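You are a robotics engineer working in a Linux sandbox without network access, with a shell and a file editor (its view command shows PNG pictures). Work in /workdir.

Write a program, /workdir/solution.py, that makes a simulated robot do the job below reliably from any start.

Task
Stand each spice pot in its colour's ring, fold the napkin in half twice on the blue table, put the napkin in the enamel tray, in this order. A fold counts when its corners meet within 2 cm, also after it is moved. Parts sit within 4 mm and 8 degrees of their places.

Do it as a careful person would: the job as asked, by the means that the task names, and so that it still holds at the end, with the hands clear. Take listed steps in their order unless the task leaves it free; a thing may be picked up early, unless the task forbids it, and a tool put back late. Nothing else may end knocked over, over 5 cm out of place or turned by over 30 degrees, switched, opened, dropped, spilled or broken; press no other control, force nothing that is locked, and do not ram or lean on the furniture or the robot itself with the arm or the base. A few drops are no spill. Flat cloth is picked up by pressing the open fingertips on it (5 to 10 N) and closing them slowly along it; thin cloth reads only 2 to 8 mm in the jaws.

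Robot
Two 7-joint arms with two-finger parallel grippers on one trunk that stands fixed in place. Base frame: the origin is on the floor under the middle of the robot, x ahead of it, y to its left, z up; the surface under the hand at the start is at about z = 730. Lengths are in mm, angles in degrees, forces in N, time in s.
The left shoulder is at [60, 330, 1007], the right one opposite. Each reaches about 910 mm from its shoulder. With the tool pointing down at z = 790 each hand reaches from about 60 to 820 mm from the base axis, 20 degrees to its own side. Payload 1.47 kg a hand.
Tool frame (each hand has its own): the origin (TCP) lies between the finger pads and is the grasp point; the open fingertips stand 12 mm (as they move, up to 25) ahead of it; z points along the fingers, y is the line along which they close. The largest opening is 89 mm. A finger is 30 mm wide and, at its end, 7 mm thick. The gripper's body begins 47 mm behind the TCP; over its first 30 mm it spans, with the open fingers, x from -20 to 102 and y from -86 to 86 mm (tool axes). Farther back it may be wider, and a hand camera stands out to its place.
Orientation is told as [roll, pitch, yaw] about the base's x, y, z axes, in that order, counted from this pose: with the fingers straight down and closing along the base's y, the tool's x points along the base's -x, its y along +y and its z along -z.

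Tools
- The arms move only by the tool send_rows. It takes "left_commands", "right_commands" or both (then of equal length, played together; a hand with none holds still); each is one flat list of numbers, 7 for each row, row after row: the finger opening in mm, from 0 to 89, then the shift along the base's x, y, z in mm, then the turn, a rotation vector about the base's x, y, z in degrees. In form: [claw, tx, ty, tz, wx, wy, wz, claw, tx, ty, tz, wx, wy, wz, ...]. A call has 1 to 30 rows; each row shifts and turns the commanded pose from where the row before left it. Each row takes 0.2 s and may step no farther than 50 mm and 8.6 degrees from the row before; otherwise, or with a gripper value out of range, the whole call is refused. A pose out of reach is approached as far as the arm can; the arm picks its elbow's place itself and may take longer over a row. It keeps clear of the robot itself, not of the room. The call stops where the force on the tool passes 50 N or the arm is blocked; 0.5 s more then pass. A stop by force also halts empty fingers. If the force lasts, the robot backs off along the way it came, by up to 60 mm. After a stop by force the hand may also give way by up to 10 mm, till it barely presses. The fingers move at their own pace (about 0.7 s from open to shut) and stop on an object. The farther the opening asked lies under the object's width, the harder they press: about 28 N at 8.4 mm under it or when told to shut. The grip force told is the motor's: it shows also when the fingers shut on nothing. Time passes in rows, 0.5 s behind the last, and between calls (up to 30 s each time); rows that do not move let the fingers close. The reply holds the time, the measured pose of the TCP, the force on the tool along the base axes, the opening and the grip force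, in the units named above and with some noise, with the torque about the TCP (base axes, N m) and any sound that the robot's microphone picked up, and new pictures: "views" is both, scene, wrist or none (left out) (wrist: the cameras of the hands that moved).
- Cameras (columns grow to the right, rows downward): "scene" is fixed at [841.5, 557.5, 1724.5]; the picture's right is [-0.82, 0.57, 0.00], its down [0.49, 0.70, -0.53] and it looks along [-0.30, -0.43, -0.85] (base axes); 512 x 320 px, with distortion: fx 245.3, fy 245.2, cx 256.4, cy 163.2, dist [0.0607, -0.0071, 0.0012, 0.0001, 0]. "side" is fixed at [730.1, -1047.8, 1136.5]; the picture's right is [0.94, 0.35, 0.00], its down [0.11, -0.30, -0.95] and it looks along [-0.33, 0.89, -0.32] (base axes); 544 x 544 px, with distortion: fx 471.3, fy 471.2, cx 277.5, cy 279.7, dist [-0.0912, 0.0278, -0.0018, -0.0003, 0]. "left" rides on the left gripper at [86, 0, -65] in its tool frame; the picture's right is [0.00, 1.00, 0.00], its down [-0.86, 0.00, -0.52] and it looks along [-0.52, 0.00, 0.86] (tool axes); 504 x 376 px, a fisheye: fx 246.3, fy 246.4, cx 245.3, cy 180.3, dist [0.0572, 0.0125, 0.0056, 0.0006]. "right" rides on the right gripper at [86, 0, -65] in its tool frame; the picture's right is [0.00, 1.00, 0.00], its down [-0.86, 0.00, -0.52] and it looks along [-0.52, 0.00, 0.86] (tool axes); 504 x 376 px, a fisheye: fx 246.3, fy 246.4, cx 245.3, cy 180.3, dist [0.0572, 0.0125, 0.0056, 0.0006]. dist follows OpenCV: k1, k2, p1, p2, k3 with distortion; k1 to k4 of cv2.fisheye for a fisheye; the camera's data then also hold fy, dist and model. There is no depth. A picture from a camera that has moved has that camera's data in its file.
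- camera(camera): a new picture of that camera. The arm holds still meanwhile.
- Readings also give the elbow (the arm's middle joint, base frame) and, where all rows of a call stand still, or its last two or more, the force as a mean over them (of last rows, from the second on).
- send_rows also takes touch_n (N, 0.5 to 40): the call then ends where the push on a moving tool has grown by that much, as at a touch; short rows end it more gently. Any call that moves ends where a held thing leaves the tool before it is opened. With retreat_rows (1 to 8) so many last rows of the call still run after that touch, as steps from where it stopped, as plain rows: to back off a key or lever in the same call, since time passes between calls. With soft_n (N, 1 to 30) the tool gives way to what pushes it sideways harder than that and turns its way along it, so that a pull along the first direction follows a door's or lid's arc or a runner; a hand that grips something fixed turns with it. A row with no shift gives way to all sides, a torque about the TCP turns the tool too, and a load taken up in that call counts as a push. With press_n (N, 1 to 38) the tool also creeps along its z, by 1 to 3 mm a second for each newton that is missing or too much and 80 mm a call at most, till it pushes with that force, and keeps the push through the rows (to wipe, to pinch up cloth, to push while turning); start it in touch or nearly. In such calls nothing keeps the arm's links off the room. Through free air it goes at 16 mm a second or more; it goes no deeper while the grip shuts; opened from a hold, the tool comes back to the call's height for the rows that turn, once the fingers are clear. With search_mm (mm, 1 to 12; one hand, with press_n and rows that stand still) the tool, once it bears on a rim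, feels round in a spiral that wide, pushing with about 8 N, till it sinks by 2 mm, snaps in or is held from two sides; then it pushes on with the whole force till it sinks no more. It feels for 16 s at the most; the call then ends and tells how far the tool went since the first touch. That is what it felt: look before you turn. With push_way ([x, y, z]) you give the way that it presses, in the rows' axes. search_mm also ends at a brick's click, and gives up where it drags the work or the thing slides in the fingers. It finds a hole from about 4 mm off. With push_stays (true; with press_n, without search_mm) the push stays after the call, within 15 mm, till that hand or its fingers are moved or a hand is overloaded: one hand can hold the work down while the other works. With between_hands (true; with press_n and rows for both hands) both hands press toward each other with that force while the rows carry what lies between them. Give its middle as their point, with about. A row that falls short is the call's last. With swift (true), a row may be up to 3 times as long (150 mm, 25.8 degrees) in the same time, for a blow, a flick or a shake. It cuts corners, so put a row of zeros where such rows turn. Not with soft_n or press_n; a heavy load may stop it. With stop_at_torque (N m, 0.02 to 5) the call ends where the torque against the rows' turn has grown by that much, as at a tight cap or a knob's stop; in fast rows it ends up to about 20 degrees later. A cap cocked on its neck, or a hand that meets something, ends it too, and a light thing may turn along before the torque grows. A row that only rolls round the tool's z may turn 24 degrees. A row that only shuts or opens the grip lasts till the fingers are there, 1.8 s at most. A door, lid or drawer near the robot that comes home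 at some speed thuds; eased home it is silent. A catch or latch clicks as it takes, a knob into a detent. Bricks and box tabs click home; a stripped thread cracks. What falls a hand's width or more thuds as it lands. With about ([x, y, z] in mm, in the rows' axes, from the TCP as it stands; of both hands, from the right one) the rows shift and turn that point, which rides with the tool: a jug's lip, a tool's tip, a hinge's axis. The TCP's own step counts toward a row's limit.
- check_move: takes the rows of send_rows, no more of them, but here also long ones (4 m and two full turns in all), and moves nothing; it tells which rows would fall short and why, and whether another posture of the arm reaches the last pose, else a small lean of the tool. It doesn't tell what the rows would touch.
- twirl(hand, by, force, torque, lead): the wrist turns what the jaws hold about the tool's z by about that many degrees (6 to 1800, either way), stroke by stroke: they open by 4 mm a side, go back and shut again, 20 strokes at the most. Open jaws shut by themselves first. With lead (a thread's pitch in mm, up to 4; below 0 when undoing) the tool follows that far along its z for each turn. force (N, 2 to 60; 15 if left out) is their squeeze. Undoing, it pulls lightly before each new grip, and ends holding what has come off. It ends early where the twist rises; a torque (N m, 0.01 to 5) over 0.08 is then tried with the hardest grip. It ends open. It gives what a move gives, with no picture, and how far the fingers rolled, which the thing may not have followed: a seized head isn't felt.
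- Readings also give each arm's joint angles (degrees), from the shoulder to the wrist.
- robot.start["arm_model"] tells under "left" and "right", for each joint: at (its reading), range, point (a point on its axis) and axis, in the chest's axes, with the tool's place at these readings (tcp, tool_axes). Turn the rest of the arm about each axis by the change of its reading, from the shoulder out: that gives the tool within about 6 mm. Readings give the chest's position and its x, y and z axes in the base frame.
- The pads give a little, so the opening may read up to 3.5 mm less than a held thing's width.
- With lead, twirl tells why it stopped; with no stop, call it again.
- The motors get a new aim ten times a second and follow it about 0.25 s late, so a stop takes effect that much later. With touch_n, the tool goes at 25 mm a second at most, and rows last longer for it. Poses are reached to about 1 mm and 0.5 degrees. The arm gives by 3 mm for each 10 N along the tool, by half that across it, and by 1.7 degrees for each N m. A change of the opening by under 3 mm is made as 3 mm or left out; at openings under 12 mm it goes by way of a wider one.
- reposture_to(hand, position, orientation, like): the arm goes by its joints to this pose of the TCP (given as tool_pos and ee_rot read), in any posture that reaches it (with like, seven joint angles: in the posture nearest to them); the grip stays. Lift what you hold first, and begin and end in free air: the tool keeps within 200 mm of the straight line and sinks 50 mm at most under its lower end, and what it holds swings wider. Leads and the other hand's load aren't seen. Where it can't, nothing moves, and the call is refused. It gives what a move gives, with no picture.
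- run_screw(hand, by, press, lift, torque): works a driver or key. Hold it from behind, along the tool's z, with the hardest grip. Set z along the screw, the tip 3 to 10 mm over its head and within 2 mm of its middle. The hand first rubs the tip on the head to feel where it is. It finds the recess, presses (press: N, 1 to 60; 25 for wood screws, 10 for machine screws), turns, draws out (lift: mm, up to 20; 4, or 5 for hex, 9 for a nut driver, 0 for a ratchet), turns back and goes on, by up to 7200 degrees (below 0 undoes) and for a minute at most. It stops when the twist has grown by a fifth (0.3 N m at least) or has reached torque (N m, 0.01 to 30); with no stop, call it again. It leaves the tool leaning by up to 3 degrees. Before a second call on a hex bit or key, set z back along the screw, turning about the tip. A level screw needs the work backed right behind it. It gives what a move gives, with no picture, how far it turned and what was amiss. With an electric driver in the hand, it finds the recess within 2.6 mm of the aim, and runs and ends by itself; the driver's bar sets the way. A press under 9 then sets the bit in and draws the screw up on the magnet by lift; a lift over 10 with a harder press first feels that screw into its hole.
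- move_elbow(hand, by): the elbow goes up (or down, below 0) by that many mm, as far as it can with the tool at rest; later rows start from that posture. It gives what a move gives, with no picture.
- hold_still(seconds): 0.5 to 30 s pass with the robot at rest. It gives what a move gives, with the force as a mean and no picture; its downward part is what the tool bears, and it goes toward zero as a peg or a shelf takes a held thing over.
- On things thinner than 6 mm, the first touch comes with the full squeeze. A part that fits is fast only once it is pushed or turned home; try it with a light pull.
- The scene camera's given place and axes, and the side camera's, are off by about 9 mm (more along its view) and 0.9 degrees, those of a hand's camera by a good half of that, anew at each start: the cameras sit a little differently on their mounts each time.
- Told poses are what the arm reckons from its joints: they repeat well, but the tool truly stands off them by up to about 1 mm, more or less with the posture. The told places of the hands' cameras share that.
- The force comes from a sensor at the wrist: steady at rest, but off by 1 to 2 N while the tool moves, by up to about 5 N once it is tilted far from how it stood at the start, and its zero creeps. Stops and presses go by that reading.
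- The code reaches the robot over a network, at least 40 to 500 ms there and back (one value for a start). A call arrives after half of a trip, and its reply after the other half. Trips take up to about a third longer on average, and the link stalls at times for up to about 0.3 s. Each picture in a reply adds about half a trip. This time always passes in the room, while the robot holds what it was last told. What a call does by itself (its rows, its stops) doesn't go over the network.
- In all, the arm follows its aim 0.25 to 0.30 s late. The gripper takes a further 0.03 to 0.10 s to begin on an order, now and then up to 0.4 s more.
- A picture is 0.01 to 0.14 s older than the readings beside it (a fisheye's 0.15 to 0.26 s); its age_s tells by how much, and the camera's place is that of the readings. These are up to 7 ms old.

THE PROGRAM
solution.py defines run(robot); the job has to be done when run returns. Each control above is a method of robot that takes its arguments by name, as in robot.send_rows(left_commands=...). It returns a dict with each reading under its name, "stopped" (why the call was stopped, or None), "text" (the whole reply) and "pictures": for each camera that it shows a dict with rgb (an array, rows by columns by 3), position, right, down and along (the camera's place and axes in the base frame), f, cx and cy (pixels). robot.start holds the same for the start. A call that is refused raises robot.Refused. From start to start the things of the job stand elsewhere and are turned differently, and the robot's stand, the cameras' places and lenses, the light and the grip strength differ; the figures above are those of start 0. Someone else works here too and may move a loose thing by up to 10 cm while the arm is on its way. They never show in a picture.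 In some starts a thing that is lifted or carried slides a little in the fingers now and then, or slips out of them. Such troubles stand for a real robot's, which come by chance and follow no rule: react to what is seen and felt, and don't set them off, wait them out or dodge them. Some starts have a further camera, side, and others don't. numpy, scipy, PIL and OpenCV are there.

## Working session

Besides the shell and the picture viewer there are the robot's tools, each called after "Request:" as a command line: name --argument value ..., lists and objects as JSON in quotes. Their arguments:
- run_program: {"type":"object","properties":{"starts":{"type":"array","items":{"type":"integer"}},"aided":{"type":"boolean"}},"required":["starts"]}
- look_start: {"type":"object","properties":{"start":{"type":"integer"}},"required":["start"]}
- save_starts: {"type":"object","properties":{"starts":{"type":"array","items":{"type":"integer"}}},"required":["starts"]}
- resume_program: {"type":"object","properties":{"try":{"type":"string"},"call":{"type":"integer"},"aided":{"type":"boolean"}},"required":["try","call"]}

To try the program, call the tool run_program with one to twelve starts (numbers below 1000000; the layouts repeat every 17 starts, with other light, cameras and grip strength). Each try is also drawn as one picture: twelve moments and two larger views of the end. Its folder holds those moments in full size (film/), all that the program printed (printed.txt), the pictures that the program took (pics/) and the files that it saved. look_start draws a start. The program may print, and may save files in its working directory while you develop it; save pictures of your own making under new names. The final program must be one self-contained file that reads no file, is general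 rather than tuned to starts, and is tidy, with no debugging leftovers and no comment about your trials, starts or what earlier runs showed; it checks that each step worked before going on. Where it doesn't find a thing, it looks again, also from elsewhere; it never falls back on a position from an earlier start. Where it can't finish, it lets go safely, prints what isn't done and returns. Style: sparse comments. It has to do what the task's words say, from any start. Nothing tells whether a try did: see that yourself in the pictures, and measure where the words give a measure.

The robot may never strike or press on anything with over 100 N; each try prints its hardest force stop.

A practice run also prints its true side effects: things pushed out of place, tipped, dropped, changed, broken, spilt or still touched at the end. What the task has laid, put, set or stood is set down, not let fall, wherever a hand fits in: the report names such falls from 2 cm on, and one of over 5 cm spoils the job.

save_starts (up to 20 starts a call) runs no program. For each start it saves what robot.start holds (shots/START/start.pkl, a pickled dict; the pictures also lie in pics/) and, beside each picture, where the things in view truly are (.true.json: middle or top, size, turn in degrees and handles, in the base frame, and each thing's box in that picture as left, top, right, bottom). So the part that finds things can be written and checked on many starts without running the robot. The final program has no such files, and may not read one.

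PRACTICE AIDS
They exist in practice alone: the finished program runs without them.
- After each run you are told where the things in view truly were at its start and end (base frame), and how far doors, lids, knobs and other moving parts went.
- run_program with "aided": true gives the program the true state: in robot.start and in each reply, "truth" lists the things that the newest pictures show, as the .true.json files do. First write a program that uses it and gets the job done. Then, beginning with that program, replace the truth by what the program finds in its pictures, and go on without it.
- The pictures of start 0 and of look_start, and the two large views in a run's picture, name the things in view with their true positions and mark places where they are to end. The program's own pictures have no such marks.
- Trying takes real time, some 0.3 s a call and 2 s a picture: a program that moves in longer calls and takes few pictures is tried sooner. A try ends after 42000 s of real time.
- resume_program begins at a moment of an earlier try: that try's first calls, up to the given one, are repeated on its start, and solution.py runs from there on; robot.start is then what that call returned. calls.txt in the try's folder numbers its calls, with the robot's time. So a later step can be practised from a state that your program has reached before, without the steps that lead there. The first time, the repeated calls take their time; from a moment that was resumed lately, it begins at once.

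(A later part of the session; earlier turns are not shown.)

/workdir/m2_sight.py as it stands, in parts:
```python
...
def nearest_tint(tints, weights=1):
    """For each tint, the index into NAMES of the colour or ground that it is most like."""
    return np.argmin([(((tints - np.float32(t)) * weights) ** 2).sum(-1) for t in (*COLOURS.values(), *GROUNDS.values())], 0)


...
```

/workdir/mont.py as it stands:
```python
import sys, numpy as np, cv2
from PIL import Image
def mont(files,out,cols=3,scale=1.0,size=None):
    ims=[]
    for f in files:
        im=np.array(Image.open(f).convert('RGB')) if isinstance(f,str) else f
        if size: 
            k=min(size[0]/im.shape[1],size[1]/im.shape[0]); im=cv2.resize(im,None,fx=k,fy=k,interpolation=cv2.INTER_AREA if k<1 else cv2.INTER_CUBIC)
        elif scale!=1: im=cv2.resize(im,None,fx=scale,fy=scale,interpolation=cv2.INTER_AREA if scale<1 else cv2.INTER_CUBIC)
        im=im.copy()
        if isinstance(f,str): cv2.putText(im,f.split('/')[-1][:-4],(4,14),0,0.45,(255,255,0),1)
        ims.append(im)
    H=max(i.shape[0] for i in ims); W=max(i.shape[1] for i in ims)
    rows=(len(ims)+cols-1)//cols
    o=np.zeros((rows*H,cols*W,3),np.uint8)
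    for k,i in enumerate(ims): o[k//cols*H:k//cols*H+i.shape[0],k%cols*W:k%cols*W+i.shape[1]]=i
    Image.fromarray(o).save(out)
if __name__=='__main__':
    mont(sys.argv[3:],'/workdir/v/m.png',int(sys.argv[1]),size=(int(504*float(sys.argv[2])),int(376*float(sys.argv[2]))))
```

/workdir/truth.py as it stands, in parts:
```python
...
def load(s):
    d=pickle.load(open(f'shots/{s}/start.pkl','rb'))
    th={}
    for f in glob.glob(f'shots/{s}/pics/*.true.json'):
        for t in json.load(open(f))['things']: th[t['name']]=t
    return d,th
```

```bash
cd /workdir && cat m4_spices.py
```

```text
GRIP = POT_HEIGHT - 10
SURVEY = [(430, -250), (700, -250), (700, -580), (400, -580), (430, 50), (700, 50)]


class Spices:
    """The right hand stands the pots in their rings."""

    def __init__(self, rig, eyes):
        self.rig, self.eyes = rig, eyes
        self.stand, self.colours, self.filled, self.spots = None, None, set(), {}

    def sight_stand(self):
        for spot in SURVEY:
            view = self.eyes.look("right", at(spot, TABLE), 360)
            found = view and empty_stand(view)
            if found:
                self.stand, self.colours = found
                return
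        raise Trouble("the spice stand was not found")

    def views_of_stand(self, hand, looks):
        views = filter(None, (self.eyes.look(hand, at(self.stand, RING_TOP), *look) for look in looks))
        return [(view, found[0]) for view in views if (found := empty_stand(view))]

    def calibrate(self):
        """Finds the stand, and from several views of it how the cameras truly sit on the hands."""
        rig, eyes = self.rig, self.eyes
        for _ in range(3):
            rig.rest("left")
            self.sight_stand()
            seen = self.views_of_stand("right", [(300, -50, 28), (190, -125, 17), (190, -35, 17), (190, 55, 17),
                                                 (210, 135, 17), (300, 40, 5)])
            if len(seen) < 3:
                continue
            eyes.mount["right"], self.stand, misfit = calibrate(*zip(*seen))
            print("   ## cal", len(seen), eyes.mount["right"], self.stand, misfit)
            rig.rest("right")
            seen = self.views_of_stand("left", [(330, 0, 5), (260, 0, 25), (330, -70, 19), (330, 70, 19)])
            if misfit < 0.8 and seen:
                eyes.mount["left"], _, misfit = calibrate(*zip(*seen), fixed=self.stand)
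                print("   ## cal", len(seen), eyes.mount["left"], misfit)
                if misfit < 1.5:
                    return rig.rest("left")
        raise Trouble("the cameras could not be checked against the spice stand")

    def track_stand(self, view, colour=None):
        """Notes the stand's pose; tells whether the view shows it."""
        pose = view and find_stand(view, self.colours, self.filled)
        if pose is not None:
            weights = [(c not in self.filled) * (1 + (c == colour)) for c in self.colours]
            self.stand = settle_stand(view, pose, np.array(weights))
        print("   ## stand", self.stand, pose)
        return pose is not None

    def seek_stand(self):
        need(any(self.track_stand(self.eyes.look("right", at(spot, TABLE), 330)) for spot in [self.stand, *SURVEY]),
             "the spice stand was not found again")

    def ring(self, colour):
        return rings_at(self.stand)[self.colours.index(colour)]

    def loose(self, spot):
        return norm(spot - self.stand[:2]) > STAND + 8 and self.eyes.room(spot, small=90) > 0

    def survey(self):
        """Views of the whole of the right hand's part of the table."""
        views = list(filter(None, (self.eyes.look("right", at(spot, TABLE), 360) for spot in SURVEY)))
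        for view in views:
            self.eyes.chart(view)
        return views

    def approach(self, colour):
        """The heading and lean of the hand that leave its fingers most room round this pot."""
        spot, out = self.spots[colour], self.rig.bearing("right", self.spots[colour])
        choices = []
        for twist in range(-90, 91, 15):
            fingers = spot + np.array([[x, y] for x in (-15, 0, 15) for y in (-36, -25, 25, 36)]) @ [way(out + twist), way(out + twist + 90)]
            room = min(self.room(fingers, colour), 18)
            choices += [(abs(twist) / 30 + abs(lean) / 3 - room, out + twist, lean) for lean in (0, 10, 20, 30, 40)]
        for _, angle, lean in sorted(choices):
            if self.rig.flies("right", at(spot, TABLE + GRIP), facing(angle, lean)):
                return angle, lean
        raise Trouble(f"the {colour} pot is out of reach")

    def room(self, places, colour):
        """How far these places are from the other pots and from all large things."""
        others = [np.linalg.norm(places - spot, axis=-1).min() - POT_RADIUS for c, spot in self.spots.items() if c != colour]
        return min([self.eyes.room(places, small=70).min(), *others])

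    def holds(self):
        return 25 < self.rig.gap("right") < 33

    def let_go(self, opening=40):
        self.rig.grip(["right"], opening)
        self.rig.rise(["right"], HIGH)
        self.rig.grip(["right"], OPEN)

    def lift(self, colour):
        self.rig.grip(["right"], 20)
        need(self.holds() and self.rig.rise(["right"], HIGH) and self.holds(), f"the {colour} pot is not in the fingers")

    def take(self, colour):
        """Picks the upright pot up; gives the hand's lean."""
        rig = self.rig
        for leeway in (5.5, 7.5, 8.5, 8.5):
            angle, lean = self.approach(colour)
            guess, axes = self.spots[colour], facing(angle, lean)
            need(rig.fly("right", at(guess - 30 * way(angle), TABLE + 130), axes), f"the hand could not get over the {colour} pot")
            view = self.eyes.view("right")
            score, centre = find_pot(view, colour, self.loose)
            print("   ## pot", colour, round(score, 2), centre, round(find_pot(view, colour, self.loose, lying=True)[0], 2), angle, lean)
            need(score > max(0.45, find_pot(view, colour, self.loose, lying=True)[0]), f"the {colour} pot does not stand there")
            self.spots[colour] = spot = settle_pot(view, centre, UP)[:2]
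            if norm(spot - guess) > 12:
                continue
            rig.move({"right": [(at(spot, TABLE + z), axes, 48) for z in (115, 90)]})
            if rig.go("right", at(spot, TABLE + GRIP), touch_n=4):
                score, centre = match_pot(self.eyes.view("right"), colour, at(spot, TABLE + POT_HEIGHT / 2), UP, 10)
                print("   ## between", round(score, 2), round(norm(centre[:2] - spot), 1))
                if score > 0.12 and norm(centre[:2] - spot) < leeway:
                    self.lift(colour)
                    return lean
            self.let_go(48)
        raise Trouble(f"the {colour} pot could not be picked up")

    def carry(self, place, angle, lean):
        """Takes the held pot over `place`, the wrist turning through its middle."""
        rig, here = self.rig, self.rig.place("right")
        middle = (here[:2] + place[:2]) / 2
        twists = [wrap(a - rig.bearing("right", p)) for a, p in ((heading(rig.axes("right")[:, 0]), here), (angle, place))]
        moved = rig.move({"right": [(at(middle, HIGH), facing(rig.bearing("right", middle) + np.mean(twists), lean)),
                                    (at(place, HIGH), facing(angle, lean))]}, step=30)
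        need(moved and self.holds(), "a pot was lost on its way")

    def lower(self, place):
        """Lowers the held pot till it bears; tells how far above `place` the hand then is."""
        rig = self.rig
        rig.go("right", place + 80 * UP, step=25)
        rig.go("right", place - 7 * UP, touch_n=3)
        need(self.holds(), "a pot slipped from the fingers")
        return rig.place("right")[2] - place[2]

    def missing(self, colours):
        """Those of these pots that no view shows in their rings."""
        for twist in (0, -70, 70):
            if colours and twist < 0:
                self.seek_stand()
            if view := colours and self.eyes.look("right", at(self.stand, RING_TOP), 230, twist):
                colours = {colour for colour in colours if not capped(view, colour, self.ring(colour))}
        return colours

    def put(self, colour, lean):
        rig = self.rig
        for _ in range(4):
            ring, out = self.ring(colour), rig.bearing("right", self.stand)
            angle = out + wrap(heading(ring - self.stand[:2]) + 90 - out, 180) * (colour != self.colours[0])
            self.carry(ring - (55 - lean) * way(angle), angle, lean)
            if not self.track_stand(self.eyes.view("right"), colour):
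                self.seek_stand()
            elif norm(self.ring(colour) - ring) < 10:
                early = self.lower(at(self.ring(colour), SEAT + GRIP))
                print("   ## depth", early)
                if early > 4:
                    self.wiggle()
                    print("   ## wiggled", rig.place("right")[2] - SEAT - GRIP)
                if early > -5:
                    self.let_go()
                    return need(capped(self.eyes.view("right"), colour, self.ring(colour)), f"the {colour} pot does not show in its ring")
                rig.rise(["right"], HIGH)
        raise Trouble(f"the {colour} pot did not go into its ring")

    def wiggle(self):
        """The pot bears early: on the rim, or on the floor because it has slid in the fingers. This seats it either way."""
        loop = np.vstack([[0, 0], 1.8 * circle(8), [1.8, 0], [0, 0]])
        rows = [[20, *step, 0, 0, 0, 0] for step in np.diff(loop, axis=0)]
        self.rig.rows({"right": rows + [[20, *STILL]] * 8}, press_n=6, push_way=[0, 0, -1])

    def hints(self, colour):
        """Places where a strayed pot may be, the likeliest first."""
        if colour in self.spots:
            yield self.spots.pop(colour)
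        fits, tried = [find_pot(view, colour, self.loose, lying) for view in self.survey() for lying in (False, True)], []
        for score, centre in sorted(fits, key=lambda fit: -fit[0]):
            if score > 0.3 and all(norm(centre[:2] - spot) > 60 for spot in tried):
                tried.append(centre[:2])
                yield centre[:2]
        self.seek_stand()
        yield self.stand[:2]

    def locate(self, colour):
        """The middle and axis of a pot that may lie anyhow."""
        best = (0,)
        for hint in self.hints(colour):
            views = list(filter(None, (self.eyes.look("right", at(hint, TABLE + 20), 220, twist, 26) for twist in (-70, 70))))
            spots = [s for view in views[:1] for s in pot_spots(view, colour, TABLE + 35) if norm(s - hint) < 110]
            best = max([best, *(fit_pot(views, colour, spot) for spot in spots[:4])], key=lambda fit: fit[0])
            print("   ## located", colour, best, len(views))
            if best[0] > 0.6:
                break
        need(best[0] > 0.5, f"the {colour} pot was not found")
        return best[1:]

    def elbow_room(self, spot, angle, colour):
        """The room for standing up a pot that lies here along `angle`; none where the wrist could not do it."""
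        out = spot - self.rig.arm["right"].shoulder[:2]
        if not 340 < norm(out) < 580 or abs(wrap(angle - heading(out) - 90, 180)) > 22:
            return 0
        return min(self.room(spot + np.arange(-100, 101, 25)[:, None] * way(angle), colour), 100)

    def bench(self, colour):
        """A free place and heading for a pot to lie."""
        shoulder = self.rig.arm["right"].shoulder[:2]
        choices = [(shoulder + radius * way(out), out + 90 + twist) for radius in (470, 420, 520, 380, 550)
                   for out in range(-40, 76, 5) for twist in (0, -12, 12)]
        return max(choices, key=lambda choice: self.elbow_room(*choice, colour))

    def shift(self, colour, centre, axis):
        """Takes a pot as it lies and sets it down at a free place: upright if it nearly is, else flat."""
        rig, rise = self.rig, np.degrees(np.arcsin(axis[2]))
        hold = centre + axis * 18 * axis[2]
        choices = sorted((abs(roll) + lean, sign, lean, roll) for sign in (1, -1) for lean in (0, 10, 20, 30, 40)
                         for roll in (0, 10, -10, 20, -20))
        for _, sign, lean, roll in choices:
            axes, last = turn(roll * axis) @ facing(heading(sign * axis), lean), lean + sign * (90 * (rise > 50) - rise)
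            place = hold - axes[:, 2] * (13 + abs(roll) / 3 + lean / 6) * norm(axis[:2])
            if -12 < last < 55 and rig.flies("right", place, axes):
                break
        else:
            raise Trouble(f"the {colour} pot lies out of reach")
        need(rig.fly("right", place + 85 * UP, axes), f"the hand could not get over the {colour} pot")
        rig.go("right", place + 60 * UP, opening=44)
        if not rig.go("right", place, touch_n=4):
            need(rig.place("right")[2] < place[2] + 7, f"the fingers did not get round the {colour} pot")
            rig.go("right", rig.place("right") + 2 * UP)
        offset = (centre - rig.place("right")) @ axes
        self.lift(colour)
        spot, angle = self.bench(colour)
        twist = wrap(heading(sign * axis) - rig.bearing("right", centre))
        angle = rig.bearing("right", spot) if rise > 50 else angle - 180 * (twist < 0)
        place = at(spot, TABLE + (POT_HEIGHT / 2 if rise > 50 else POT_RADIUS)) - facing(angle, last) @ offset
        self.carry(place, angle, last)
        self.lower(place)
        self.let_go()
        self.spots[colour] = spot

    def stand_up(self, colour, centre, axis):
        """Takes a lying pot by its cap end and rolls it upright."""
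        rig, ends = self.rig, []
        for end in (at(unit(axis[:2]), 0), -at(unit(axis[:2]), 0)):
            need(rig.fly("right", at(centre + 45 * end, TABLE + 85), facing(heading(end))), f"the hand could not get over the {colour} pot")
            view = self.eyes.view("right")
            score, seen = match_pot(view, colour, at(centre, TABLE + POT_RADIUS), end, 10)
            need(score > 0.3, f"the {colour} pot has rolled away")
            seen = settle_pot(view, seen, end)
            ends.append((holes(view, seen, end), heading(end), seen))
        print("   ## ends", ends)
        _, angle, _ = max(ends)
        hold = (ends[0][2] + ends[1][2])[:2] / 2 + 16 * way(angle)

        def pose(z, lean, opening=None):
            return at(hold, TABLE + z) - 17.5 * facing(angle, lean)[:, 2], facing(angle, lean), opening

        need(rig.fly("right", *pose(75, -20)[:2]) and rig.move({"right": [pose(55, -20, 46)]}), f"the hand could not get over the {colour} pot")
        rig.move({"right": [pose(POT_RADIUS, -20)]}, touch_n=4)
        rig.grip(["right"], 20)
        rolled = self.holds() and rig.move({"right": [pose(40, -20), pose(58, 10), pose(60, 40), pose(58, 70)]}, step=12)
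        rig.move({"right": [(rig.place("right") - (21 if rolled else 3) * UP,)]}, touch_n=3)
        rig.grip(["right"], 50)
        rig.move({"right": [(rig.place("right") + 50 * UP,), (at(hold, HIGH), facing(angle, 30)), (at(hold, HIGH), facing(angle), OPEN)]}, step=25)
        self.spots[colour] = hold

    def recover(self, colour):
        """Finds a strayed pot and leaves it upright on the table; tells whether it stands in its ring after all."""
        if colour not in self.spots and not self.missing({colour}):
            return True
        for _ in range(6):
            centre, axis = self.locate(colour)
            height = centre[2] - TABLE
            if axis[2] > 0.93 and norm(centre[:2] - self.ring(colour)) < 6 and height < 47:
                return True
            if axis[2] > 0.93 and self.loose(centre[:2]) and height < 35:
                self.spots[colour] = centre[:2]
                return False
            if axis[2] < 0.25 and height < 22 and self.elbow_room(centre[:2], heading(axis), colour) > 55:
                self.stand_up(colour, centre, axis)
            else:
                self.shift(colour, centre, axis)
        raise Trouble(f"the {colour} pot could not be stood up")

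    def unload(self, colour):
        """Leaves the hand empty and high."""
        if self.holds():
            self.rig.rise(["right"], HIGH)
            self.rig.go("right", at(self.bench(colour)[0], HIGH), step=30)
            self.rig.go("right", at(self.rig.place("right"), TABLE + 20), touch_n=3)
        self.let_go(max(self.rig.claw["right"], 40))

    def fill(self):
        todo = sorted((c for c in COLOURS if c not in self.filled), key=lambda c: c != self.colours[0])
        tries = dict.fromkeys(todo, 0)
        while todo:
            colour = todo.pop(0)
            print("   ## ---", colour)
            tries[colour] += 1
            try:
                if not ((tries[colour] > 1 or colour not in self.spots) and self.recover(colour)):
                    lean = self.take(colour)
                    del self.spots[colour]
                    self.put(colour, lean)
                self.filled.add(colour)
            except Trouble as trouble:
                print("Trouble:", trouble)
                self.unload(colour)
                if tries[colour] < 6:
                    todo.insert(0 if tries[colour] < 3 else len(todo), colour)

    def stand_pots(self):
        views = self.survey()
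        for colour in COLOURS:
            score, centre = max((find_pot(view, colour, self.loose) for view in views), key=lambda fit: fit[0])
            if score > 0.3:
                self.spots[colour] = centre[:2]
        self.fill()
        self.check()

    def check(self):
        self.rig.rest("left")
        if gone := self.missing(set(self.filled)):
            self.filled -= gone
            self.fill()
        need(len(self.filled) == len(COLOURS), "pots not in their rings: " + ", ".join(c for c in COLOURS if c not in self.filled))
```

```bash
cd /workdir && cat cloth_driver.py spy.py retry_driver.py scoop_driver.py pots_driver.py; cat c2.sh cl.sh q1.sh; nproc; uptime
```

```text
import sys,os,traceback; sys.path.insert(0,'/workdir')
import spy
from spy import *
def watch(S,force):
    P=[(0,3),(1,3),(2,3)]
    def after(name,pairs):
        f=getattr(Linen,name)
        def g(*a,**k):
            try: return f(*a,**k)
            finally: S.offs(pairs,name) if pairs else S.nap()
        setattr(Linen,name,g)
    after('see_napkin',None); after('spread',[(1,0),(2,3)]); after('square_up',[(1,0),(2,3)]); after('see_half',[(1,0),(2,3)]); after('quartered',P); after('return_tray',P)
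    q=Linen.quartered
    def qq(s,n,k):
        r=q(s,n,k)
        if k in force: force.remove(k); return False
        return r
    Linen.quartered=qq
def run(robot):
    S=Spy(robot); n=int(os.getcwd().split('start')[-1]); watch(S,{5:[FAR_RIGHT],6:[NEAR_RIGHT]}.get(n//100,[]))
    if n<1000: Spices.stand_pots=Spices.check=lambda s:None
    try: spy.run(S)
    except Exception: print('   ## Error',traceback.format_exc())
import sys,time,glob,json,numpy as np
src=''.join(open(f).read()+'\n\n' for f in sorted(glob.glob('/workdir/m[0-9]_*.py')))
exec(compile(src,'lib','exec'))
np.set_printoptions(precision=1,suppress=True,linewidth=200)
class Spy:
    def __init__(s,robot,path='log.txt'):
        s.r=robot; s.start=robot.start; s.Refused=robot.Refused; s.T={}; s.take(robot.start); sys.stdout=open(path,'w',buffering=1); s.n=0; s.t0=time.time(); s.k=0; s.watch=False; s.joints=False
    def take(s,r):
        for t in r.get('truth',[]): s.T[t['name']]=t
    def __getattr__(s,name):
        f=getattr(s.r,name)
        def call(**kw):
            t=time.time(); s.n+=1
            if s.watch and name=='send_rows': kw['views']='scene'
            try: r=f(**kw)
            except s.Refused as e: print(s.n,name,'REFUSED',str(e)[:200]); raise
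            s.take(r)
            if r.get('pictures') and s.T and kw.get('views')!='scene':
                s.k+=1; import pickle; pickle.dump({'pics':r['pictures'],'truth':dict(s.T),'n':s.n},open(f'shot{s.k:03d}.pkl','wb'))
            if 'left_tool_pos' in r:
                hs=[h for h in('left','right') if h+'_commands' in kw or kw.get('hand')==h]
                o=' '.join(f'{k}={v}' for k,v in kw.items() if k in('press_n','touch_n','search_mm'))
                print(s.n,name[:4],o,f"{time.time()-t:.0f}s t{r['t']:.0f}",(r['stopped'] or '')[:60],*[f"|{h[0]} {np.round(r[h+'_tool_pos']).astype(int)} y{r[h+'_ee_rot'][2]:.0f} F{np.round(r[h+'_contact_force']).astype(int)} gap{r[h+'_finger_gap']} g{r[h+'_gripper_force']:.0f}"+(f" T{np.round(np.array(r[h+'_wrist_torque'])*1000).astype(int)}" if name=='send_rows' else '')+(f" q{np.round(r[h+'_joint angles']).astype(int)} e{r[h+'_elbow'][1]:.0f}" if name!='send_rows' or s.joints else '') for h in hs])
                for l in r['text'].split('\n'):
                    if not l.startswith(('stopped in','t:','left_','right_','chest','left joints','right joints')): print('     >',l[:200])
                if s.watch and name=='send_rows': print('      W',np.array(s.T['napkin']['own_corners']).astype(int).tolist())
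            else: print(s.n,name,kw)
            return r
        return call
    def nap(s,tag=''):
        t=s.T['napkin']; C=np.array(t['own_corners']); D=np.linalg.norm(C[:,None]-C,axis=2)
        print('   NAP',tag,f'#{s.n}',C.astype(int).tolist(),t['lies_open'],t['top_z'],'d',[int(D[a,b]) for a,b in((0,1),(1,2),(2,3),(3,0),(0,2),(1,3))]); return C
    def offs(s,pairs,tag=''):
        C=np.array(s.T['napkin']['own_corners']); print('   ## offs',tag,f'#{s.n}',[(C[a]-C[b]).round().astype(int).tolist() for a,b in pairs],'max',round(np.linalg.norm(C[:,None]-C,axis=2).max()))
def variant(vs):
    k=int(open('/workdir/q.txt').read()); open('/workdir/q.txt','w').write(str(k+1)); v=vs[k%len(vs)]; print('   ## variant',v); return v
def shot(g,c,z=1060):
    g.rest('right'); g.rise(['left']); g.grip(['left'],88); a=0 if c[0]<480 else 130
    if not g.swing('left',at(np.array(c)+way(a)*150,z),facing(a)): print('   ## look failed')
    return g.robot.camera(camera='left')['pictures']['left']
def ttray(S):
    t=S.T['linen tray']; return Tray(t['top'][:2],t['yaw']-360*(t['yaw']>90))
import sys,os,traceback; sys.path.insert(0,'/workdir')
import spy
from spy import *
from cloth_driver import watch
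def run(robot):
    S=Spy(robot); watch(S,[]); g=Rig(S); e=Eyes(g); e.mount['left']=np.array([-0.4,-2,3.9,-0.2,0.4,0.3])
    L=Linen(g,e,np.array([389.7,-182.8])); L.edge,L.left,L.centre=210,685,np.array([420,99.2]); L.tray=Tray([351.3,436.2],-179.4)
    L.hems=10+5*SIGNS*np.array([1,-1]); L.done=1; L.side=1; L.survey=lambda:None
    C=np.array([[280,268],[444.5,279],[453,-71],[282,-83]])
    try:
        c=L.cloth; hv=c.hover; c.hover=lambda *a:setattr(c,'hover',hv); L.scoops=cycle((-0.6,1.65,0.5)); iw=L.inward(C,2)
        try: L.take_edge(c.fingertips('left')+[-12,16.5]@iw,iw); c.stroke_out(iw[1]); L.set_down()
        except Trouble as t: print('Trouble',t); L.set_down()
        L.fold_and_put_away()
    except Exception: print('   ## Error',traceback.format_exc())
import sys,os,traceback; sys.path.insert(0,'/workdir')
import spy
from spy import *
V=eval(open('/workdir/vs.txt').read())
def run(robot):
    S=Spy(robot); g=Rig(S); c=Cloth(g)
    try:
        v=dict(first=0.5,step=0.5,force=9,split=False,rate=6,out=0,deep=0,dx=0); v.update(variant(V))
        a=np.mean([wrap(heading(g.axes(h)[:,0]),180) for h in HANDS]); inward=way(a-90); angles=[a,a+180]; opening=55+v['out']+v['deep']
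        pins=[c.fingertips(h)+inward*(27.5+v['deep'])+way(a)*v['dx']*(h=='left') for h in HANDS]
        def pose(k,width):
            step=v['first'] if width>opening-8-v['out'] else v['step']
            lean=np.degrees(np.arcsin(step/(max(width,16)+7)))
            return tips(pins[k]-inward*width/2,step/2,angles[k],width,lean,heading(inward))
        g.move({h:[(pose(k,opening)[0]+UP*(TABLE+1+d),pose(k,opening)[1],opening) for d in (40,3)] for k,h in enumerate(HANDS)})
        for push in sorted({min(v['force'],9),v['force']}): g.rows({h:[[opening,*STILL]]*4 for h in HANDS},press_n=push)
        widths=np.linspace(opening,16,int(round((opening-16)/v['rate']))+1); rows={h:[] for h in HANDS}
        for k,hand in enumerate(HANDS):
            rows[hand]+=[row(pose(k,w),pose(k,n)) for w,n in zip(widths,widths[1:])]
            drift=(pose(k,10)[0]-pose(k,16)[0])*[1,1,0]
            rows[hand]+=[[0,*drift,0,0,0]]*2+[[0,*STILL]]*6
        n=len(widths)-1
        if v['split']: S.camera(camera='left'); S.nap()
        for i,j in ([(0,2),(2,4),(4,n),(n,99)] if v['split'] else [(0,99)]):
            g.rows({h:r[i:j] for h,r in rows.items()},press_n=v['force'])
            if v['split']: S.camera(camera='left'); S.nap()
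        g.rows({h:[[0,0,0,1.8,0,0,0]]*4+[[0,*STILL]]*3 for h in HANDS}); S.camera(camera='left'); S.nap()
        start,span=c.middle(),c.span()
        c.carry([(start+s*inward,TABLE+z,a) for s,z in ((8,21),(33,55))],span); S.camera(camera='left'); S.nap()
    except Exception: print('   ## Error',traceback.format_exc())
import sys,os; sys.path.insert(0,'/workdir')
from spy import *
def run(robot):
    S=Spy(robot); g=Rig(S); e=Eyes(g); sp=Spices(g,e); n=int(os.getcwd().split('start')[-1])
    if n>=300:
        rng=np.random.default_rng(n); drop=set(rng.choice(list(COLOURS),2,replace=False)); lower=sp.lower; put=sp.put
        def bad(colour,lean):
            if colour in drop:
                drop.discard(colour); p=sp.stand[:2]+rng.uniform(-60,60,2); sp.carry(p,g.bearing('right',p),lean); g.grip(['right'],50); print('   ## DROP'); raise Trouble('dropped')
            put(colour,lean)
        sp.put=bad
    rows=g.rows
    def lim(*a,**k):
        assert S.n<520,'too long'
        return rows(*a,**k)
    g.rows=lim
    sp.stand_pots()
    e.look('right',at(sp.stand,TABLE),260,0,8)
./cl.sh "## (offs (sq|see|quart|ret)|lag|parting|edge|Err|TROUBLE)|Trouble|Error|REFUSED|one[.:]" $1 | sed 's/array//g; s/offs //; s/^lag \[[^]]*\] /lag/; s/^edge.*/edge/; s/\.[0-9]\([] ]\)/\1/g; s/\[ /[/g; s/parting /p/' | awk '/^==/{print ""} {printf "%s; ",$0}'
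n=${2:-$(./last.sh | sed 's/_start.*//; s/.*runs.//')}; for d in runs/${n}_start*; do echo "== ${d##*/}"; grep -E "${1:-## (napkin|hems|stack|true #|offs|Err|TROUBLE)|Trouble|Error|REFUSED|>}" $d/log.txt | sed 's/   ## //; s/np.float64//g; s/, /,/g; s/  */ /g' | cut -c1-150; done
# q1.sh run k : k-th quartered view of each start
args=""; for d in runs/$1_start*; do n=$(grep "offs quartered" $d/log.txt | sed -n "$2p" | sed 's/.*#\([0-9]*\) \[\[.*/\1/'); [ -n "$n" ] && args="$args ${d##*/}:$n"; done; python3 om.py 125 330 4 $args
2
 05:59:21 up 1 day, 27 min,  0 users,  load average: 0.14, 0.08, 0.03
```

```bash
cd /workdir && grep -nE "##|Trouble|>" runs/140_start1029/log.txt | sed 's/array//g; s/np.float64//g; s/np.float32//g' | cut -c1-170 | head -120
```

```text
22:   ## cal 5 [ 7.8  0.8  3.8 -0.4  0.6  0.2] [365.4 -83.5 285. ] 0.37883774639244866
32:   ## cal 4 [-5.4 -1.4  6.7 -0.1  0.8 -0.3] 0.984185805234679
46:   ## --- purple
50:   ## pot purple 0.93 [ 783.7 -540.3  758. ] 0.41 -16.317506030788227 20
54:   ## between 0.59 0.6
59:   ## stand [365.5 -84.  285.1] [365.5 -83.4 285. ]
62:   ## depth 1.0
67:   ## --- black
71:   ## pot black 0.79 [ 496.9 -321.7  758. ] 0.46 1.6137775299663795 0
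75:   ## between 0.6 2.3
80:   ## stand [365.5 -83.4 284.9] [366.6 -83.4 285. ]
83:   ## depth 3.0
88:   ## --- blue
92:   ## pot blue 0.87 [ 387.3 -358.4  758. ] 0.45 -5.001385248497872 0
96:   ## between 0.63 0.5
101:   ## stand [366.1 -82.8 284.9] [365.8 -82.6 285. ]
104:   ## depth 1.2000000000000455
109:   ## --- green
113:   ## pot green 0.76 [ 708.  -468.1  758. ] 0.45 -11.511498321118962 0
117:   ## between 0.62 1.9
122:   ## stand [367.1 -82.2 284.9] [366.5 -82.  285. ]
125:   ## depth 4.2999999999999545
127:   ## wiggled 4.2999999999999545
132:   ## --- red
136:   ## pot red 0.77 [ 563.5 -317.6  758. ] 0.44 2.3023555157433986 0
140:   ## between 0.61 2.0
145:   ## stand [366.4 -83.4 284.9] [366.6 -83.8 285. ]
148:   ## depth 1.2999999999999545
153:   ## --- orange
157:   ## pot orange 0.75 [ 587.4 -542.4  758. ] 0.45 -22.02083665039586 0
161:   ## between 0.62 1.6
164:     > heard: thud
165:Trouble: the orange pot is not in the fingers
168:   ## --- orange
176:   ## located orange ((0.7861109), ([ 617.7, -477.3,  745. ]), ([ 0.8, -0.6, -0. ])) 2
182:Trouble: the fingers did not get round the orange pot
186:   ## --- orange
191:   ## stand [366.6 -82.9 284.8] [368.  -83.4 282. ]
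215:   ## located orange ((0.7361264), ([ 618. , -477.6,  745. ]), ([ 0.8, -0.6, -0. ])) 2
221:Trouble: the fingers did not get round the orange pot
225:   ## --- white
229:   ## pot white 0.78 [ 629.3 -449.   758. ] 0.56 -11.22132373707913 0
238:   ## pot white 0.77 [ 629.5 -447.9  758. ] 0.54 -11.837596824601052 0
247:   ## pot white 0.78 [ 629.9 -447.2  758. ] 0.51 -11.745362218934812 0
256:   ## pot white 0.77 [ 629.5 -448.2  758. ] 0.52 -11.6693406570754 0
262:Trouble: the white pot could not be picked up
265:   ## --- white
273:   ## located white ((0.61051023), ([ 630.8, -448.8,  758. ]), ([0., 0., 1.])) 2
278:   ## pot white 0.77 [ 630.  -448.3  758. ] 0.56 -11.752452707650521 0
287:   ## pot white 0.77 [ 630.  -447.4  758. ] 0.5 -11.720438452073079 0
296:   ## pot white 0.77 [ 630.6 -447.6  758. ] 0.51 -11.633329328795933 0
305:   ## pot white 0.77 [ 630.5 -447.6  758. ] 0.51 -11.653037575431819 0
311:Trouble: the white pot could not be picked up
314:   ## --- white
322:   ## located white ((0.58587366), ([ 631.6, -447.6,  758. ]), ([0., 0., 1.])) 2
343:   ## located white ((0.60299647), ([ 632.6, -447.3,  758. ]), ([0., 0., 1.])) 2
348:   ## pot white 0.78 [ 630.3 -447.1  758. ] 0.49 -11.570859280713558 0
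357:   ## pot white 0.79 [ 631.9 -446.7  758. ] 0.5 -11.620527836227396 0
366:   ## pot white 0.77 [ 630.4 -446.6  758. ] 0.5 -11.57071190174672 0
375:   ## pot white 0.78 [ 630.9 -447.7  758. ] 0.5 -11.54753387810855 0
381:Trouble: the white pot could not be picked up
384:   ## --- yellow
388:   ## pot yellow 0.31 [ 524.9 -434.7  758. ] 0.82 -12.886282300886615 0
389:Trouble: the yellow pot does not stand there
393:   ## --- yellow
401:   ## located yellow ((0.8279877), ([ 498.5, -417.2,  745. ]), ([ 0.1, -1. ,  0. ])) 2
410:   ## ends [((0.10753288), -86.01741158235518, ([ 498.4, -415.7,  745. ])), ((0.870432), 93.98258841764483, ([ 499.9, -418.5,  745. ]))]
428:   ## located yellow ((0.8190309), ([ 498.7, -403.1,  758. ]), ([0., 0., 1.])) 2
433:   ## pot yellow 0.76 [ 497.6 -402.4  758. ] 0.43 -9.445902716732194 0
437:   ## between 0.62 1.0
442:   ## stand [367.2 -82.1 284.7] [366.2 -82.  285. ]
445:   ## depth 4.899999999999977
447:   ## wiggled 4.7999999999999545
452:   ## --- orange
457:   ## stand [367.2 -82.3 284.2] [368.8 -81.6 282. ]
481:   ## located orange ((0.71276677), ([ 625.9, -479.3,  745. ]), ([ 0.8, -0.6, -0. ])) 2
487:Trouble: the fingers did not get round the orange pot
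491:   ## --- white
499:   ## located white ((0.6248235), ([ 631.8, -446.6,  758. ]), ([0., 0., 1.])) 2
504:   ## pot white 0.78 [ 631.4 -447.   758. ] 0.5 -11.51911222672565 0
513:   ## pot white 0.76 [ 631.1 -446.8  758. ] 0.49 -11.564553144206988 0
522:   ## pot white 0.78 [ 631.  -446.9  758. ] 0.52 -11.5338394377412 0
531:   ## pot white 0.78 [ 631.  -446.3  758. ] 0.52 -11.567682997068303 0
537:Trouble: the white pot could not be picked up
540:   ## --- orange
545:   ## stand [367.5 -82.3 284. ] [369.2 -82.7 282. ]
569:   ## located orange ((0.7089409), ([ 627.7, -480.2,  745. ]), ([ 0.8, -0.6, -0. ])) 2
575:Trouble: the fingers did not get round the orange pot
579:   ## --- white
587:   ## located white ((0.5857136), ([ 632. , -446.5,  758. ]), ([0., 0., 1.])) 2
608:   ## located white ((0.5968604), ([ 632.4, -445.5,  758. ]), ([0., 0., 1.])) 2
617:   ## located white ((0.5968604), ([ 632.4, -445.5,  758. ]), ([0., 0., 1.])) 2
621:   ## stand [367.3 -82.2 284.1] [368.8 -81.8 282. ]
629:   ## located white ((0.5968604), ([ 632.4, -445.5,  758. ]), ([0., 0., 1.])) 2
634:   ## pot white 0.78 [ 631.3 -446.2  758. ] 0.5 -11.402776941601871 0
643:   ## pot white 0.77 [ 631.5 -445.9  758. ] 0.5 -11.490298670876381 0
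652:   ## pot white 0.77 [ 631.  -445.8  758. ] 0.52 -11.447437121966127 0
661:   ## pot white 0.77 [ 631.4 -446.2  758. ] 0.51 -11.458796108673026 0
667:Trouble: the white pot could not be picked up
670:   ## --- orange
675:   ## stand [367.3 -82.3 284.3] [368.8 -82.2 282. ]
699:   ## located orange ((0.7298882), ([ 628.6, -481.2,  745. ]), ([ 0.8, -0.6, -0. ])) 2
705:Trouble: the fingers did not get round the orange pot
709:   ## --- white
717:   ## located white ((0.6381864), ([ 632.1, -446.5,  758. ]), ([0., 0., 1.])) 2
722:   ## pot white 0.77 [ 631.8 -446.1  758. ] 0.5 -11.50471800493634 0
731:   ## pot white 0.77 [ 631.3 -446.   758. ] 0.51 -11.476623694658786 0
740:   ## pot white 0.77 [ 631.9 -446.   758. ] 0.51 -11.481928632772712 0
749:   ## pot white 0.77 [ 632.  -445.5  758. ] 0.51 -11.466882234003917 0
755:Trouble: the white pot could not be picked up
774:   ## tray fit 0.9
775:   ## tray [665.7 388. ] -106.65645632660532
776:   ## plan 205 685 [420.  159.7]
779:   ## napkin None
783:   ## tray fit 0.79
784:   ## tray [667.2 387. ] -106.66501721905854
795:   ## tray fit 0.8
796:   ## tray [347.1 431. ] -179.46922707659758
797:   ## in tray [[107.0, 113.0], [123.0, -101.0]] 0.4216089965397924
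820:   ## napkin ((0.78), np.True_, [[322, 311], [598, 310], [590, -18], [300, 12]])
```

```bash
cd /workdir && cat jaw.py om.py nudge_driver.py dress_driver.py unfold_driver.py; ls runs | sed 's/_start.*//' | uniq | tail -30 | tr '\n' ' '
```

```text
# jaw.py cols run:n,n ...  crops of the hand camera round the fingertips
import sys,glob,pickle,cv2,numpy as np
from mont import mont
ims=[]
for a in sys.argv[2:]:
    r,ns=a.split(':'); ns=[int(n) for n in ns.split(',')] if ns else None
    for f in sorted(glob.glob(f'runs/{r}*/shot*.pkl')):
        d=pickle.load(open(f,'rb'))
        if ns and d['n'] not in ns: continue
        for h,p in d['pics'].items():
            im=cv2.resize(p['rgb'][170:320,160:330],None,fx=2.2,fy=2.2,interpolation=cv2.INTER_CUBIC); cv2.putText(im,f"{r} #{d['n']}",(5,15),0,0.5,(255,255,0),1); ims.append(im)
mont(ims,'v/m.png',int(sys.argv[1]))
# om.py half px cols run:n[,n] ...
import sys,glob,pickle,cv2,numpy as np
from mont import mont
from cam import ortho
half=float(sys.argv[1]); px=int(sys.argv[2]); cols=int(sys.argv[3]); ims=[]
for a in sys.argv[4:]:
    r,ns=a.split(':'); ns=[int(n) for n in ns.split(',')]
    for f in sorted(glob.glob(f'runs/{r}/shot*.pkl')):
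        d=pickle.load(open(f,'rb')); T=d['truth']
        if d['n'] not in ns: continue
        for h,p in d['pics'].items():
            if h not in('left','right'): continue
            C=np.array(T['napkin']['own_corners']); c=np.array(T['napkin']['centre'])
            im=ortho(p,c[0]-half,c[0]+half,c[1]-half,c[1]+half,732,2*half/px).copy()
            for i,q in enumerate(C):
                u=(int((c[1]+half-q[1])*px/2/half),int((c[0]+half-q[0])*px/2/half)); cv2.circle(im,u,2,(0,255,0),-1); cv2.putText(im,str(i),(u[0]+3,u[1]),0,0.4,(0,255,0),1)
            cv2.putText(im,f"{r} #{d['n']}",(5,15),0,0.5,(255,255,0),1); ims.append(im)
mont(ims,'v/m.png',cols)
import sys,os,traceback; sys.path.insert(0,'/workdir')
import spy
from spy import *
from cloth_driver import watch
P=[(0,3),(1,3),(2,3)]
def nudge(rig,corner,inward,wide):
    back,ahead=inward
    spot,angle,w=(corner+58*back-20*ahead,heading(ahead),OPEN) if wide else (corner+7*back-14*ahead,heading(ahead)-90,0)
    need(rig.move({"left":[tips(spot,TABLE+z,angle,w) for z in (100,40)]}) and rig.move({"left":[tips(spot,TABLE+4,angle,w)]},touch_n=4),ASTRAY)
    rig.rows({"left":[[w,*STILL]]*4},press_n=3)
    rig.rows({"left":[[w,*(4*ahead),0,0,0,0]]*15+[[w,*STILL]]*3},press_n=3)
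    rig.rows({"left":[[w,*(-s*ahead),dz,0,0,0] for s,dz in ((6,1),(10,10),(0,30))]})
def run(robot):
    S=Spy(robot); n=int(os.getcwd().split('start')[-1]); watch(S,[])
    g=Rig(S); e=Eyes(g); sp=Spices(g,e); sp.calibrate(); L=Linen(g,e,sp.stand); cloth=L.cloth
    try:
        L.survey()
        for _ in range(3):
            try: L.fold_once(); napkin=L.see_half(); break
            except Trouble as t: print('Trouble',t); L.set_down()
        corners=napkin.corners(); back,left=inward=L.inward(corners,FAR_RIGHT)
        sc=cloth.scoop
        def scoop(*a): sc(*a); S.camera(camera='left'); S.nap('scooped')
        cloth.scoop=scoop
        span=cloth.raise_edge(corners[FAR_LEFT]+np.outer([0,166],back))
        landing=corners[FAR_RIGHT]+[MARGIN+5+span/2,FLAP]@inward
        cloth.carry(cloth.arc(landing,heading(-back)),span); L.see_lag(inward); S.nap('landed')
        cloth.sweep_edge(-left,span); spot=landing+30*left
        for k in range(4):
            napkin=L.see_napkin(spot,260); L.quartered(napkin,FAR_RIGHT); spot=napkin.middle
            if k<3: nudge(g,napkin.corners()[FAR_RIGHT],inward,n%2)
        L.tip=napkin.corners()[NEAR_LEFT]; L.put_in(); L.check()
    except Exception: print('   ## Error',traceback.format_exc())
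import sys,os,traceback; sys.path.insert(0,'/workdir')
import spy
from spy import *
P=[(0,3),(1,3),(2,3)]
def peek(S,g,tag):
    C=np.array(S.T['napkin']['own_corners']); c=C.mean(0)[:2]+[-50,50]; g.rise(['left']); 
    e=Eyes(g); e.look('left',at(c,TABLE),260,-g.bearing('left',c),15,15); S.nap(tag); S.offs(P,tag)
def push(S,g,corner,d,side,D,force):
    a=heading(across(d)); a=g.bearing('left',corner)+20+wrap(a-g.bearing('left',corner)-20,180)
    p=corner-14*d+9*side
    g.move({'left':[tips(p,TABLE+z,a,0) for z in (40,3)]})
    g.rows({'left':[[0,*STILL]]*4},press_n=force)
    n=int((D+7)/3); g.rows({'left':[[0,*(d*(D+7)/n),0,0,0,0]]*n+[[0,*STILL]]*3},press_n=force)
    g.rows({'left':[[0,*(-d*6),1,0,0,0],[0,*(-d*10),10,0,0,0],[0,0,0,30,0,0,0]]})
def run(robot):
    S=Spy(robot); g=Rig(S)
    try:
        S.camera(camera='left'); C=S.nap(); S.offs(P,'before'); S.watch=True
        for d,D in variant([[(90,50),(90,50),(90,50)],[(135,45),(135,45),(135,45)]]):
            C=np.array(S.T['napkin']['own_corners'])[:,:2]; d=way(d); corner=C.mean(0)+d*((C-C.mean(0))@d).min()
            push(S,g,corner,d,np.array([-.3,0]),D,3); S.offs(P,'push')
        S.watch=False; peek(S,g,'after')
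    except Exception: print('   ## Error',traceback.format_exc())
import sys,os,traceback; sys.path.insert(0,'/workdir')
import spy
from spy import *
from cloth_driver import watch
def run(robot):
    S=Spy(robot); n=int(os.getcwd().split('start')[-1]); watch(S,[])
    g=Rig(S); e=Eyes(g); sp=Spices(g,e); sp.calibrate(); L=Linen(g,e,sp.stand); c=L.cloth
    try:
        L.survey(); L.fold_once()
        try: L.fold_again()
        except Trouble as t: print('Trouble',t); L.set_down()
        nap=L.see_napkin(L.centre-[55,80],360); C=nap.corners(); back,left=inward=L.inward(C,FAR_RIGHT); a=heading(-back)
        c.pinch([C[FAR_RIGHT]+[16,34]@inward,C[NEAR_RIGHT]+[-16,34]@inward],[left]*2,floor=TABLE+4)
        start,span=c.middle(),c.span()
        c.carry([(start+s*left,TABLE+z,a) for s,z in ((5,30),(40,80),(120,105),(200,80),(245,35),(255,11))],span)
        c.sweep_edge(left,span)
        nap=L.see_napkin(L.centre-[55,0],360); C=nap.corners(); ends=C[[NEAR_LEFT,NEAR_RIGHT]]; ahead=across(unit(ends[1]-ends[0]))
        print('   ## variant',n%2)
        if n%2:
            along=unit(ends[0]-ends[1]); c.pinch([ends[0]-14*along+30*ahead,ends[1]+14*along+30*ahead],[ahead]*2,floor=TABLE+2)
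            c.carry([(c.middle(),TABLE+175,heading(along))],c.span(),35); end=L.centre+[70,0]
            c.drop_edge(end,OUT,c.lay(end,OUT,180)); L.side=-1
        else:
            c.scoop(ends,ahead); c.carry([(c.middle(),TABLE+175,heading(ends[0]-ends[1]))],c.span(),35); end=L.centre-[70,0]
            c.drop_edge(end,-OUT,c.lay(end,-OUT,149)); L.side=1
        for _ in range(4):
            nap=L.see_napkin()
            if nap.flat(): print('   ## flat'); break
            L.lay_again(nap)
        else: L.see_napkin()
    except Exception: print('   ## Error',traceback.format_exc())
111 112 113 114 115 116 117 118 119 120 121 122 123 124 125 126 127 128 129 130 131 132 133 134 135 136 137 138 139 140 
```

```bash
cd /workdir && sed -n 153,262p runs/140_start1029/log.txt | sed 's/array//g; s/np.float64//g; s/np.float32//g; s/ q\[.*//; s/ T\[.*//' | cut -c1-150 | awk 'NR<=34 || (NR>=73 && NR<=86)'; grep -nE "##|Trouble|>" runs/140_start2009/log.txt | sed 's/array//g; s/np.float64//g; s/np.float32//g' | cut -c1-150 | grep -vE "## (stand|between|cal)" | head -60
```

```text
   ## --- orange
125 repo  4s t196  |r [ 564 -533  890] y158 F[0 0 0] gap88.4 g0
126 send  3s t198  |r [ 565 -535  861] y158 F[0 0 0] gap88.4 g0
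127 camera {'camera': 'right'}
   ## pot orange 0.75 [ 587.4 -542.4  758. ] 0.45 -22.02083665039586 0
128 send  2s t199  |r [ 589 -543  819] y158 F[0 0 0] gap48.4 g0
129 send touch_n=4 3s t202  |r [ 588 -542  776] y158 F[0 0 0] gap48.4 g0
130 camera {'camera': 'right'}
   ## between 0.62 1.6
131 send  2s t204  |r [ 588 -542  776] y158 F[0 0 0] gap29.6 g23
132 send  3s t205 stopped in row 3 (right hand): the held thing left the tool; |r [ 588 -543  891] y158 F[0 0 0] gap20.4 g0
     > heard: thud
Trouble: the orange pot is not in the fingers
133 send  2s t206  |r [ 588 -543  891] y158 F[0 0 0] gap39.6 g0
134 send  2s t208  |r [ 588 -543  891] y158 F[0 0 0] gap88.0 g0
   ## --- orange
135 repo  2s t210  |r [ 588 -553  891] y88 F[0 0 0] gap88.0 g0
136 send  1s t211  |r [ 588 -553  882] y88 F[0 0 0] gap88.0 g0
137 camera {'camera': 'right'}
138 send  1s t212  |r [ 588 -553  890] y88 F[0 0 0] gap88.0 g0
139 repo  4s t215  |r [ 595 -536  890] y-132 F[0 0 0] gap88.0 g0
140 send  1s t216  |r [ 596 -534  883] y-132 F[0 0 0] gap88.0 g0
141 camera {'camera': 'right'}
   ## located orange ((0.7861109), ([ 617.7, -477.3,  745. ]), ([ 0.8, -0.6, -0. ])) 2
142 send  4s t219  |r [ 596 -534  890] y-132 F[0 0 0] gap88.0 g0
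143 repo  7s t225  |r [ 618 -477  891] y-34 F[0 0 0] gap88.0 g0
144 send  1s t226  |r [ 617 -478  842] y-34 F[0 0 0] gap88.0 g0
145 send  2s t227  |r [ 618 -478  818] y-34 F[1 0 0] gap44.5 g0
146 send touch_n=4 3s t229 stopped in row 1 (right hand): the force on the tool changed |r [ 618 -477  809] y-34 F[0 0 1] gap43.9 g0
Trouble: the fingers did not get round the orange pot
147 send  2s t230  |r [ 618 -477  809] y-33 F[0 0 0] gap44.5 g0
148 send  1s t231  |r [ 618 -477  890] y-33 F[0 0 0] gap44.5 g0
149 send  2s t232  |r [ 618 -477  890] y-33 F[0 0 0] gap87.6 g0
   ## --- orange
   ## --- white
185 repo  5s t292  |r [ 601 -437  890] y169 F[0 0 0] gap87.6 g0
186 send  2s t294  |r [ 601 -438  861] y169 F[1 0 0] gap87.6 g0
187 camera {'camera': 'right'}
   ## pot white 0.78 [ 629.3 -449.   758. ] 0.56 -11.22132373707913 0
188 send  3s t296  |r [ 630 -449  819] y169 F[0 0 0] gap47.6 g0
189 send touch_n=4 3s t299 stopped in row 1 (right hand): the force on the tool changed |r [ 631 -450  783] y169 F[0 0 0] gap47.6 g0
190 send  2s t300  |r [ 631 -450  783] y169 F[0 0 0] gap47.6 g0
191 send  2s t301  |r [ 630 -449  889] y169 F[ 0  0 -1] gap47.6 g0
192 send  2s t302  |r [ 630 -450  890] y169 F[0 0 0] gap87.6 g0
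193 repo  2s t304  |r [ 601 -444  890] y168 F[0 0 0] gap87.6 g0
194 send  1s t304  |r [ 601 -443  859] y168 F[ 1  0 -1] gap87.6 g0
195 camera {'camera': 'right'}
   ## pot white 0.77 [ 629.5 -447.9  758. ] 0.54 -11.837596824601052 0
46:   ## --- purple
50:   ## pot purple 0.78 [ 333.9 -470.2  758. ] 0.43 -27.236597097552117 0
62:   ## depth 1.2000000000000455
67:   ## --- black
71:   ## pot black 0.79 [ 766.8 -522.1  758. ] 0.46 -15.19898792669729 10
83:   ## depth 2.1000000000000227
88:   ## --- blue
92:   ## pot blue 0.78 [ 597.9 -298.5  758. ] 0.43 3.5161277393457415 0
104:   ## depth 1.0
109:   ## --- green
113:   ## pot green 0.75 [ 756.3 -444.8  758. ] 0.44 -9.293415921083 0
125:   ## depth 0.10000000000002274
130:   ## --- red
134:   ## pot red 0.77 [ 564.5 -371.1  758. ] 0.46 -4.602991659856186 0
146:   ## depth 0.6000000000000227
151:   ## --- orange
155:   ## pot orange 0.76 [ 692.4 -507.4  758. ] 0.43 -15.581113833077726 0
167:   ## depth -0.7000000000000455
172:   ## --- white
176:   ## pot white 0.79 [ 487.1 -391.   758. ] 0.42 -7.947608869472563 0
188:   ## depth 5.2000000000000455
190:   ## wiggled 5.0
195:   ## --- yellow
199:   ## pot yellow 0.76 [ 519.  -450.3  758. ] 0.43 -14.632568833974519 0
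207:     > heard: thud
208:Trouble: a pot was lost on its way
211:   ## --- yellow
240:   ## located yellow ((0.7629013), ([ 562.3, -414.8,  745. ]), ([-0.7, -0.7,  0. ])) 2
261:   ## located yellow ((0.759285), ([ 523.1, -411.8,  745. ]), ([-0.2, -1. , -0. ])) 2
270:   ## ends [((0.033477455), -100.33824796043139, ([ 523.3, -409.6,  745. ])), ((0.71984774), 79.66175203956861, ([ 522.8, -413.1,  745. ]))]
288:   ## located yellow ((0.7791674), ([ 526.2, -395.2,  758. ]), ([0., 0., 1.])) 2
293:   ## pot yellow 0.77 [ 525.6 -394.5  758. ] 0.41 -7.992168266455135 0
301:     > heard: thud
302:Trouble: a pot was lost on its way
305:   ## --- yellow
334:   ## located yellow ((0.7548821), ([ 414.8, -358.6,  745. ]), ([ 0.1, -1. ,  0. ])) 2
355:   ## located yellow ((0.7824936), ([ 522.2, -411.9,  745. ]), ([-0.2, -1. , -0. ])) 2
364:   ## ends [((0.88603514), -99.58957833380886, ([ 522.9, -410.2,  745. ])), ((0.07732566), 80.41042166619116, ([ 522. , -413.3,  745. ]))]
382:   ## located yellow ((0.77719057), ([ 519.5, -427.3,  758. ]), ([0., 0., 1.])) 2
387:   ## pot yellow 0.77 [ 519.4 -427.2  758. ] 0.41 -11.974324172810055 0
399:   ## depth 0.6000000000000227
413:   ## --- blue
445:   ## located blue ((0.5148957), ([ 375.7, -212.8,  758. ]), ([0., 0., 1.])) 2
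451:Trouble: the fingers did not get round the blue pot
455:   ## --- blue
487:   ## located blue ((0.5112033), ([ 375.6, -213.1,  758. ]), ([0., 0., 1.])) 2
493:Trouble: the fingers did not get round the blue pot
497:   ## --- blue
529:   ## located blue ((0.5106851), ([ 375.6, -213.2,  758. ]), ([0., 0., 1.])) 2
535:Trouble: the fingers did not get round the blue pot
539:   ## --- blue
571:   ## located blue ((0.50929654), ([ 375.3, -213. ,  758. ]), ([0., 0., 1.])) 2
577:Trouble: the fingers did not get round the blue pot
581:   ## --- blue
613:   ## located blue ((0.5042833), ([ 375. , -213.8,  758. ]), ([0., 0., 1.])) 2
619:Trouble: the fingers did not get round the blue pot
623:   ## --- blue
655:   ## located blue ((0.49704677), ([ 375.2, -213.6,  758. ]), ([0., 0., 1.])) 2
656:Trouble: the blue pot was not found
669:   ## tray fit 0.96
```

```bash
cd /workdir && cat > sh.py <<'E'
# sh.py cols scale run:n,n  whole pictures of aided runs
import sys,glob,pickle,cv2,numpy as np
from mont import mont
ims=[]; sc=float(sys.argv[2])
for a in sys.argv[3:]:
    r,ns=a.split(':'); ns=[int(n) for n in ns.split(',')] if ns else None
    for f in sorted(glob.glob(f'runs/{r}*/shot*.pkl')):
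        d=pickle.load(open(f,'rb'))
        if ns and d['n'] not in ns: continue
        for h,p in d['pics'].items():
            im=cv2.resize(p['rgb'],None,fx=sc,fy=sc,interpolation=cv2.INTER_CUBIC); cv2.putText(im,f"{r} #{d['n']}",(5,15),0,0.5,(255,255,0),1); ims.append(im)
mont(ims,'v/m.png',int(sys.argv[1]))
E
grep -B3 "located" runs/140_start1029/log.txt | grep came | head -4; grep -B3 "located" runs/140_start2009/log.txt | grep came | head -12
```

```text
141 camera {'camera': 'right'}
176 camera {'camera': 'right'}
225 camera {'camera': 'right'}
267 camera {'camera': 'right'}
194 camera {'camera': 'right'}
214 camera {'camera': 'right'}
239 camera {'camera': 'right'}
278 camera {'camera': 'right'}
298 camera {'camera': 'right'}
323 camera {'camera': 'right'}
377 camera {'camera': 'right'}
414 camera {'camera': 'right'}
451 camera {'camera': 'right'}
488 camera {'camera': 'right'}
525 camera {'camera': 'right'}
562 camera {'camera': 'right'}
```

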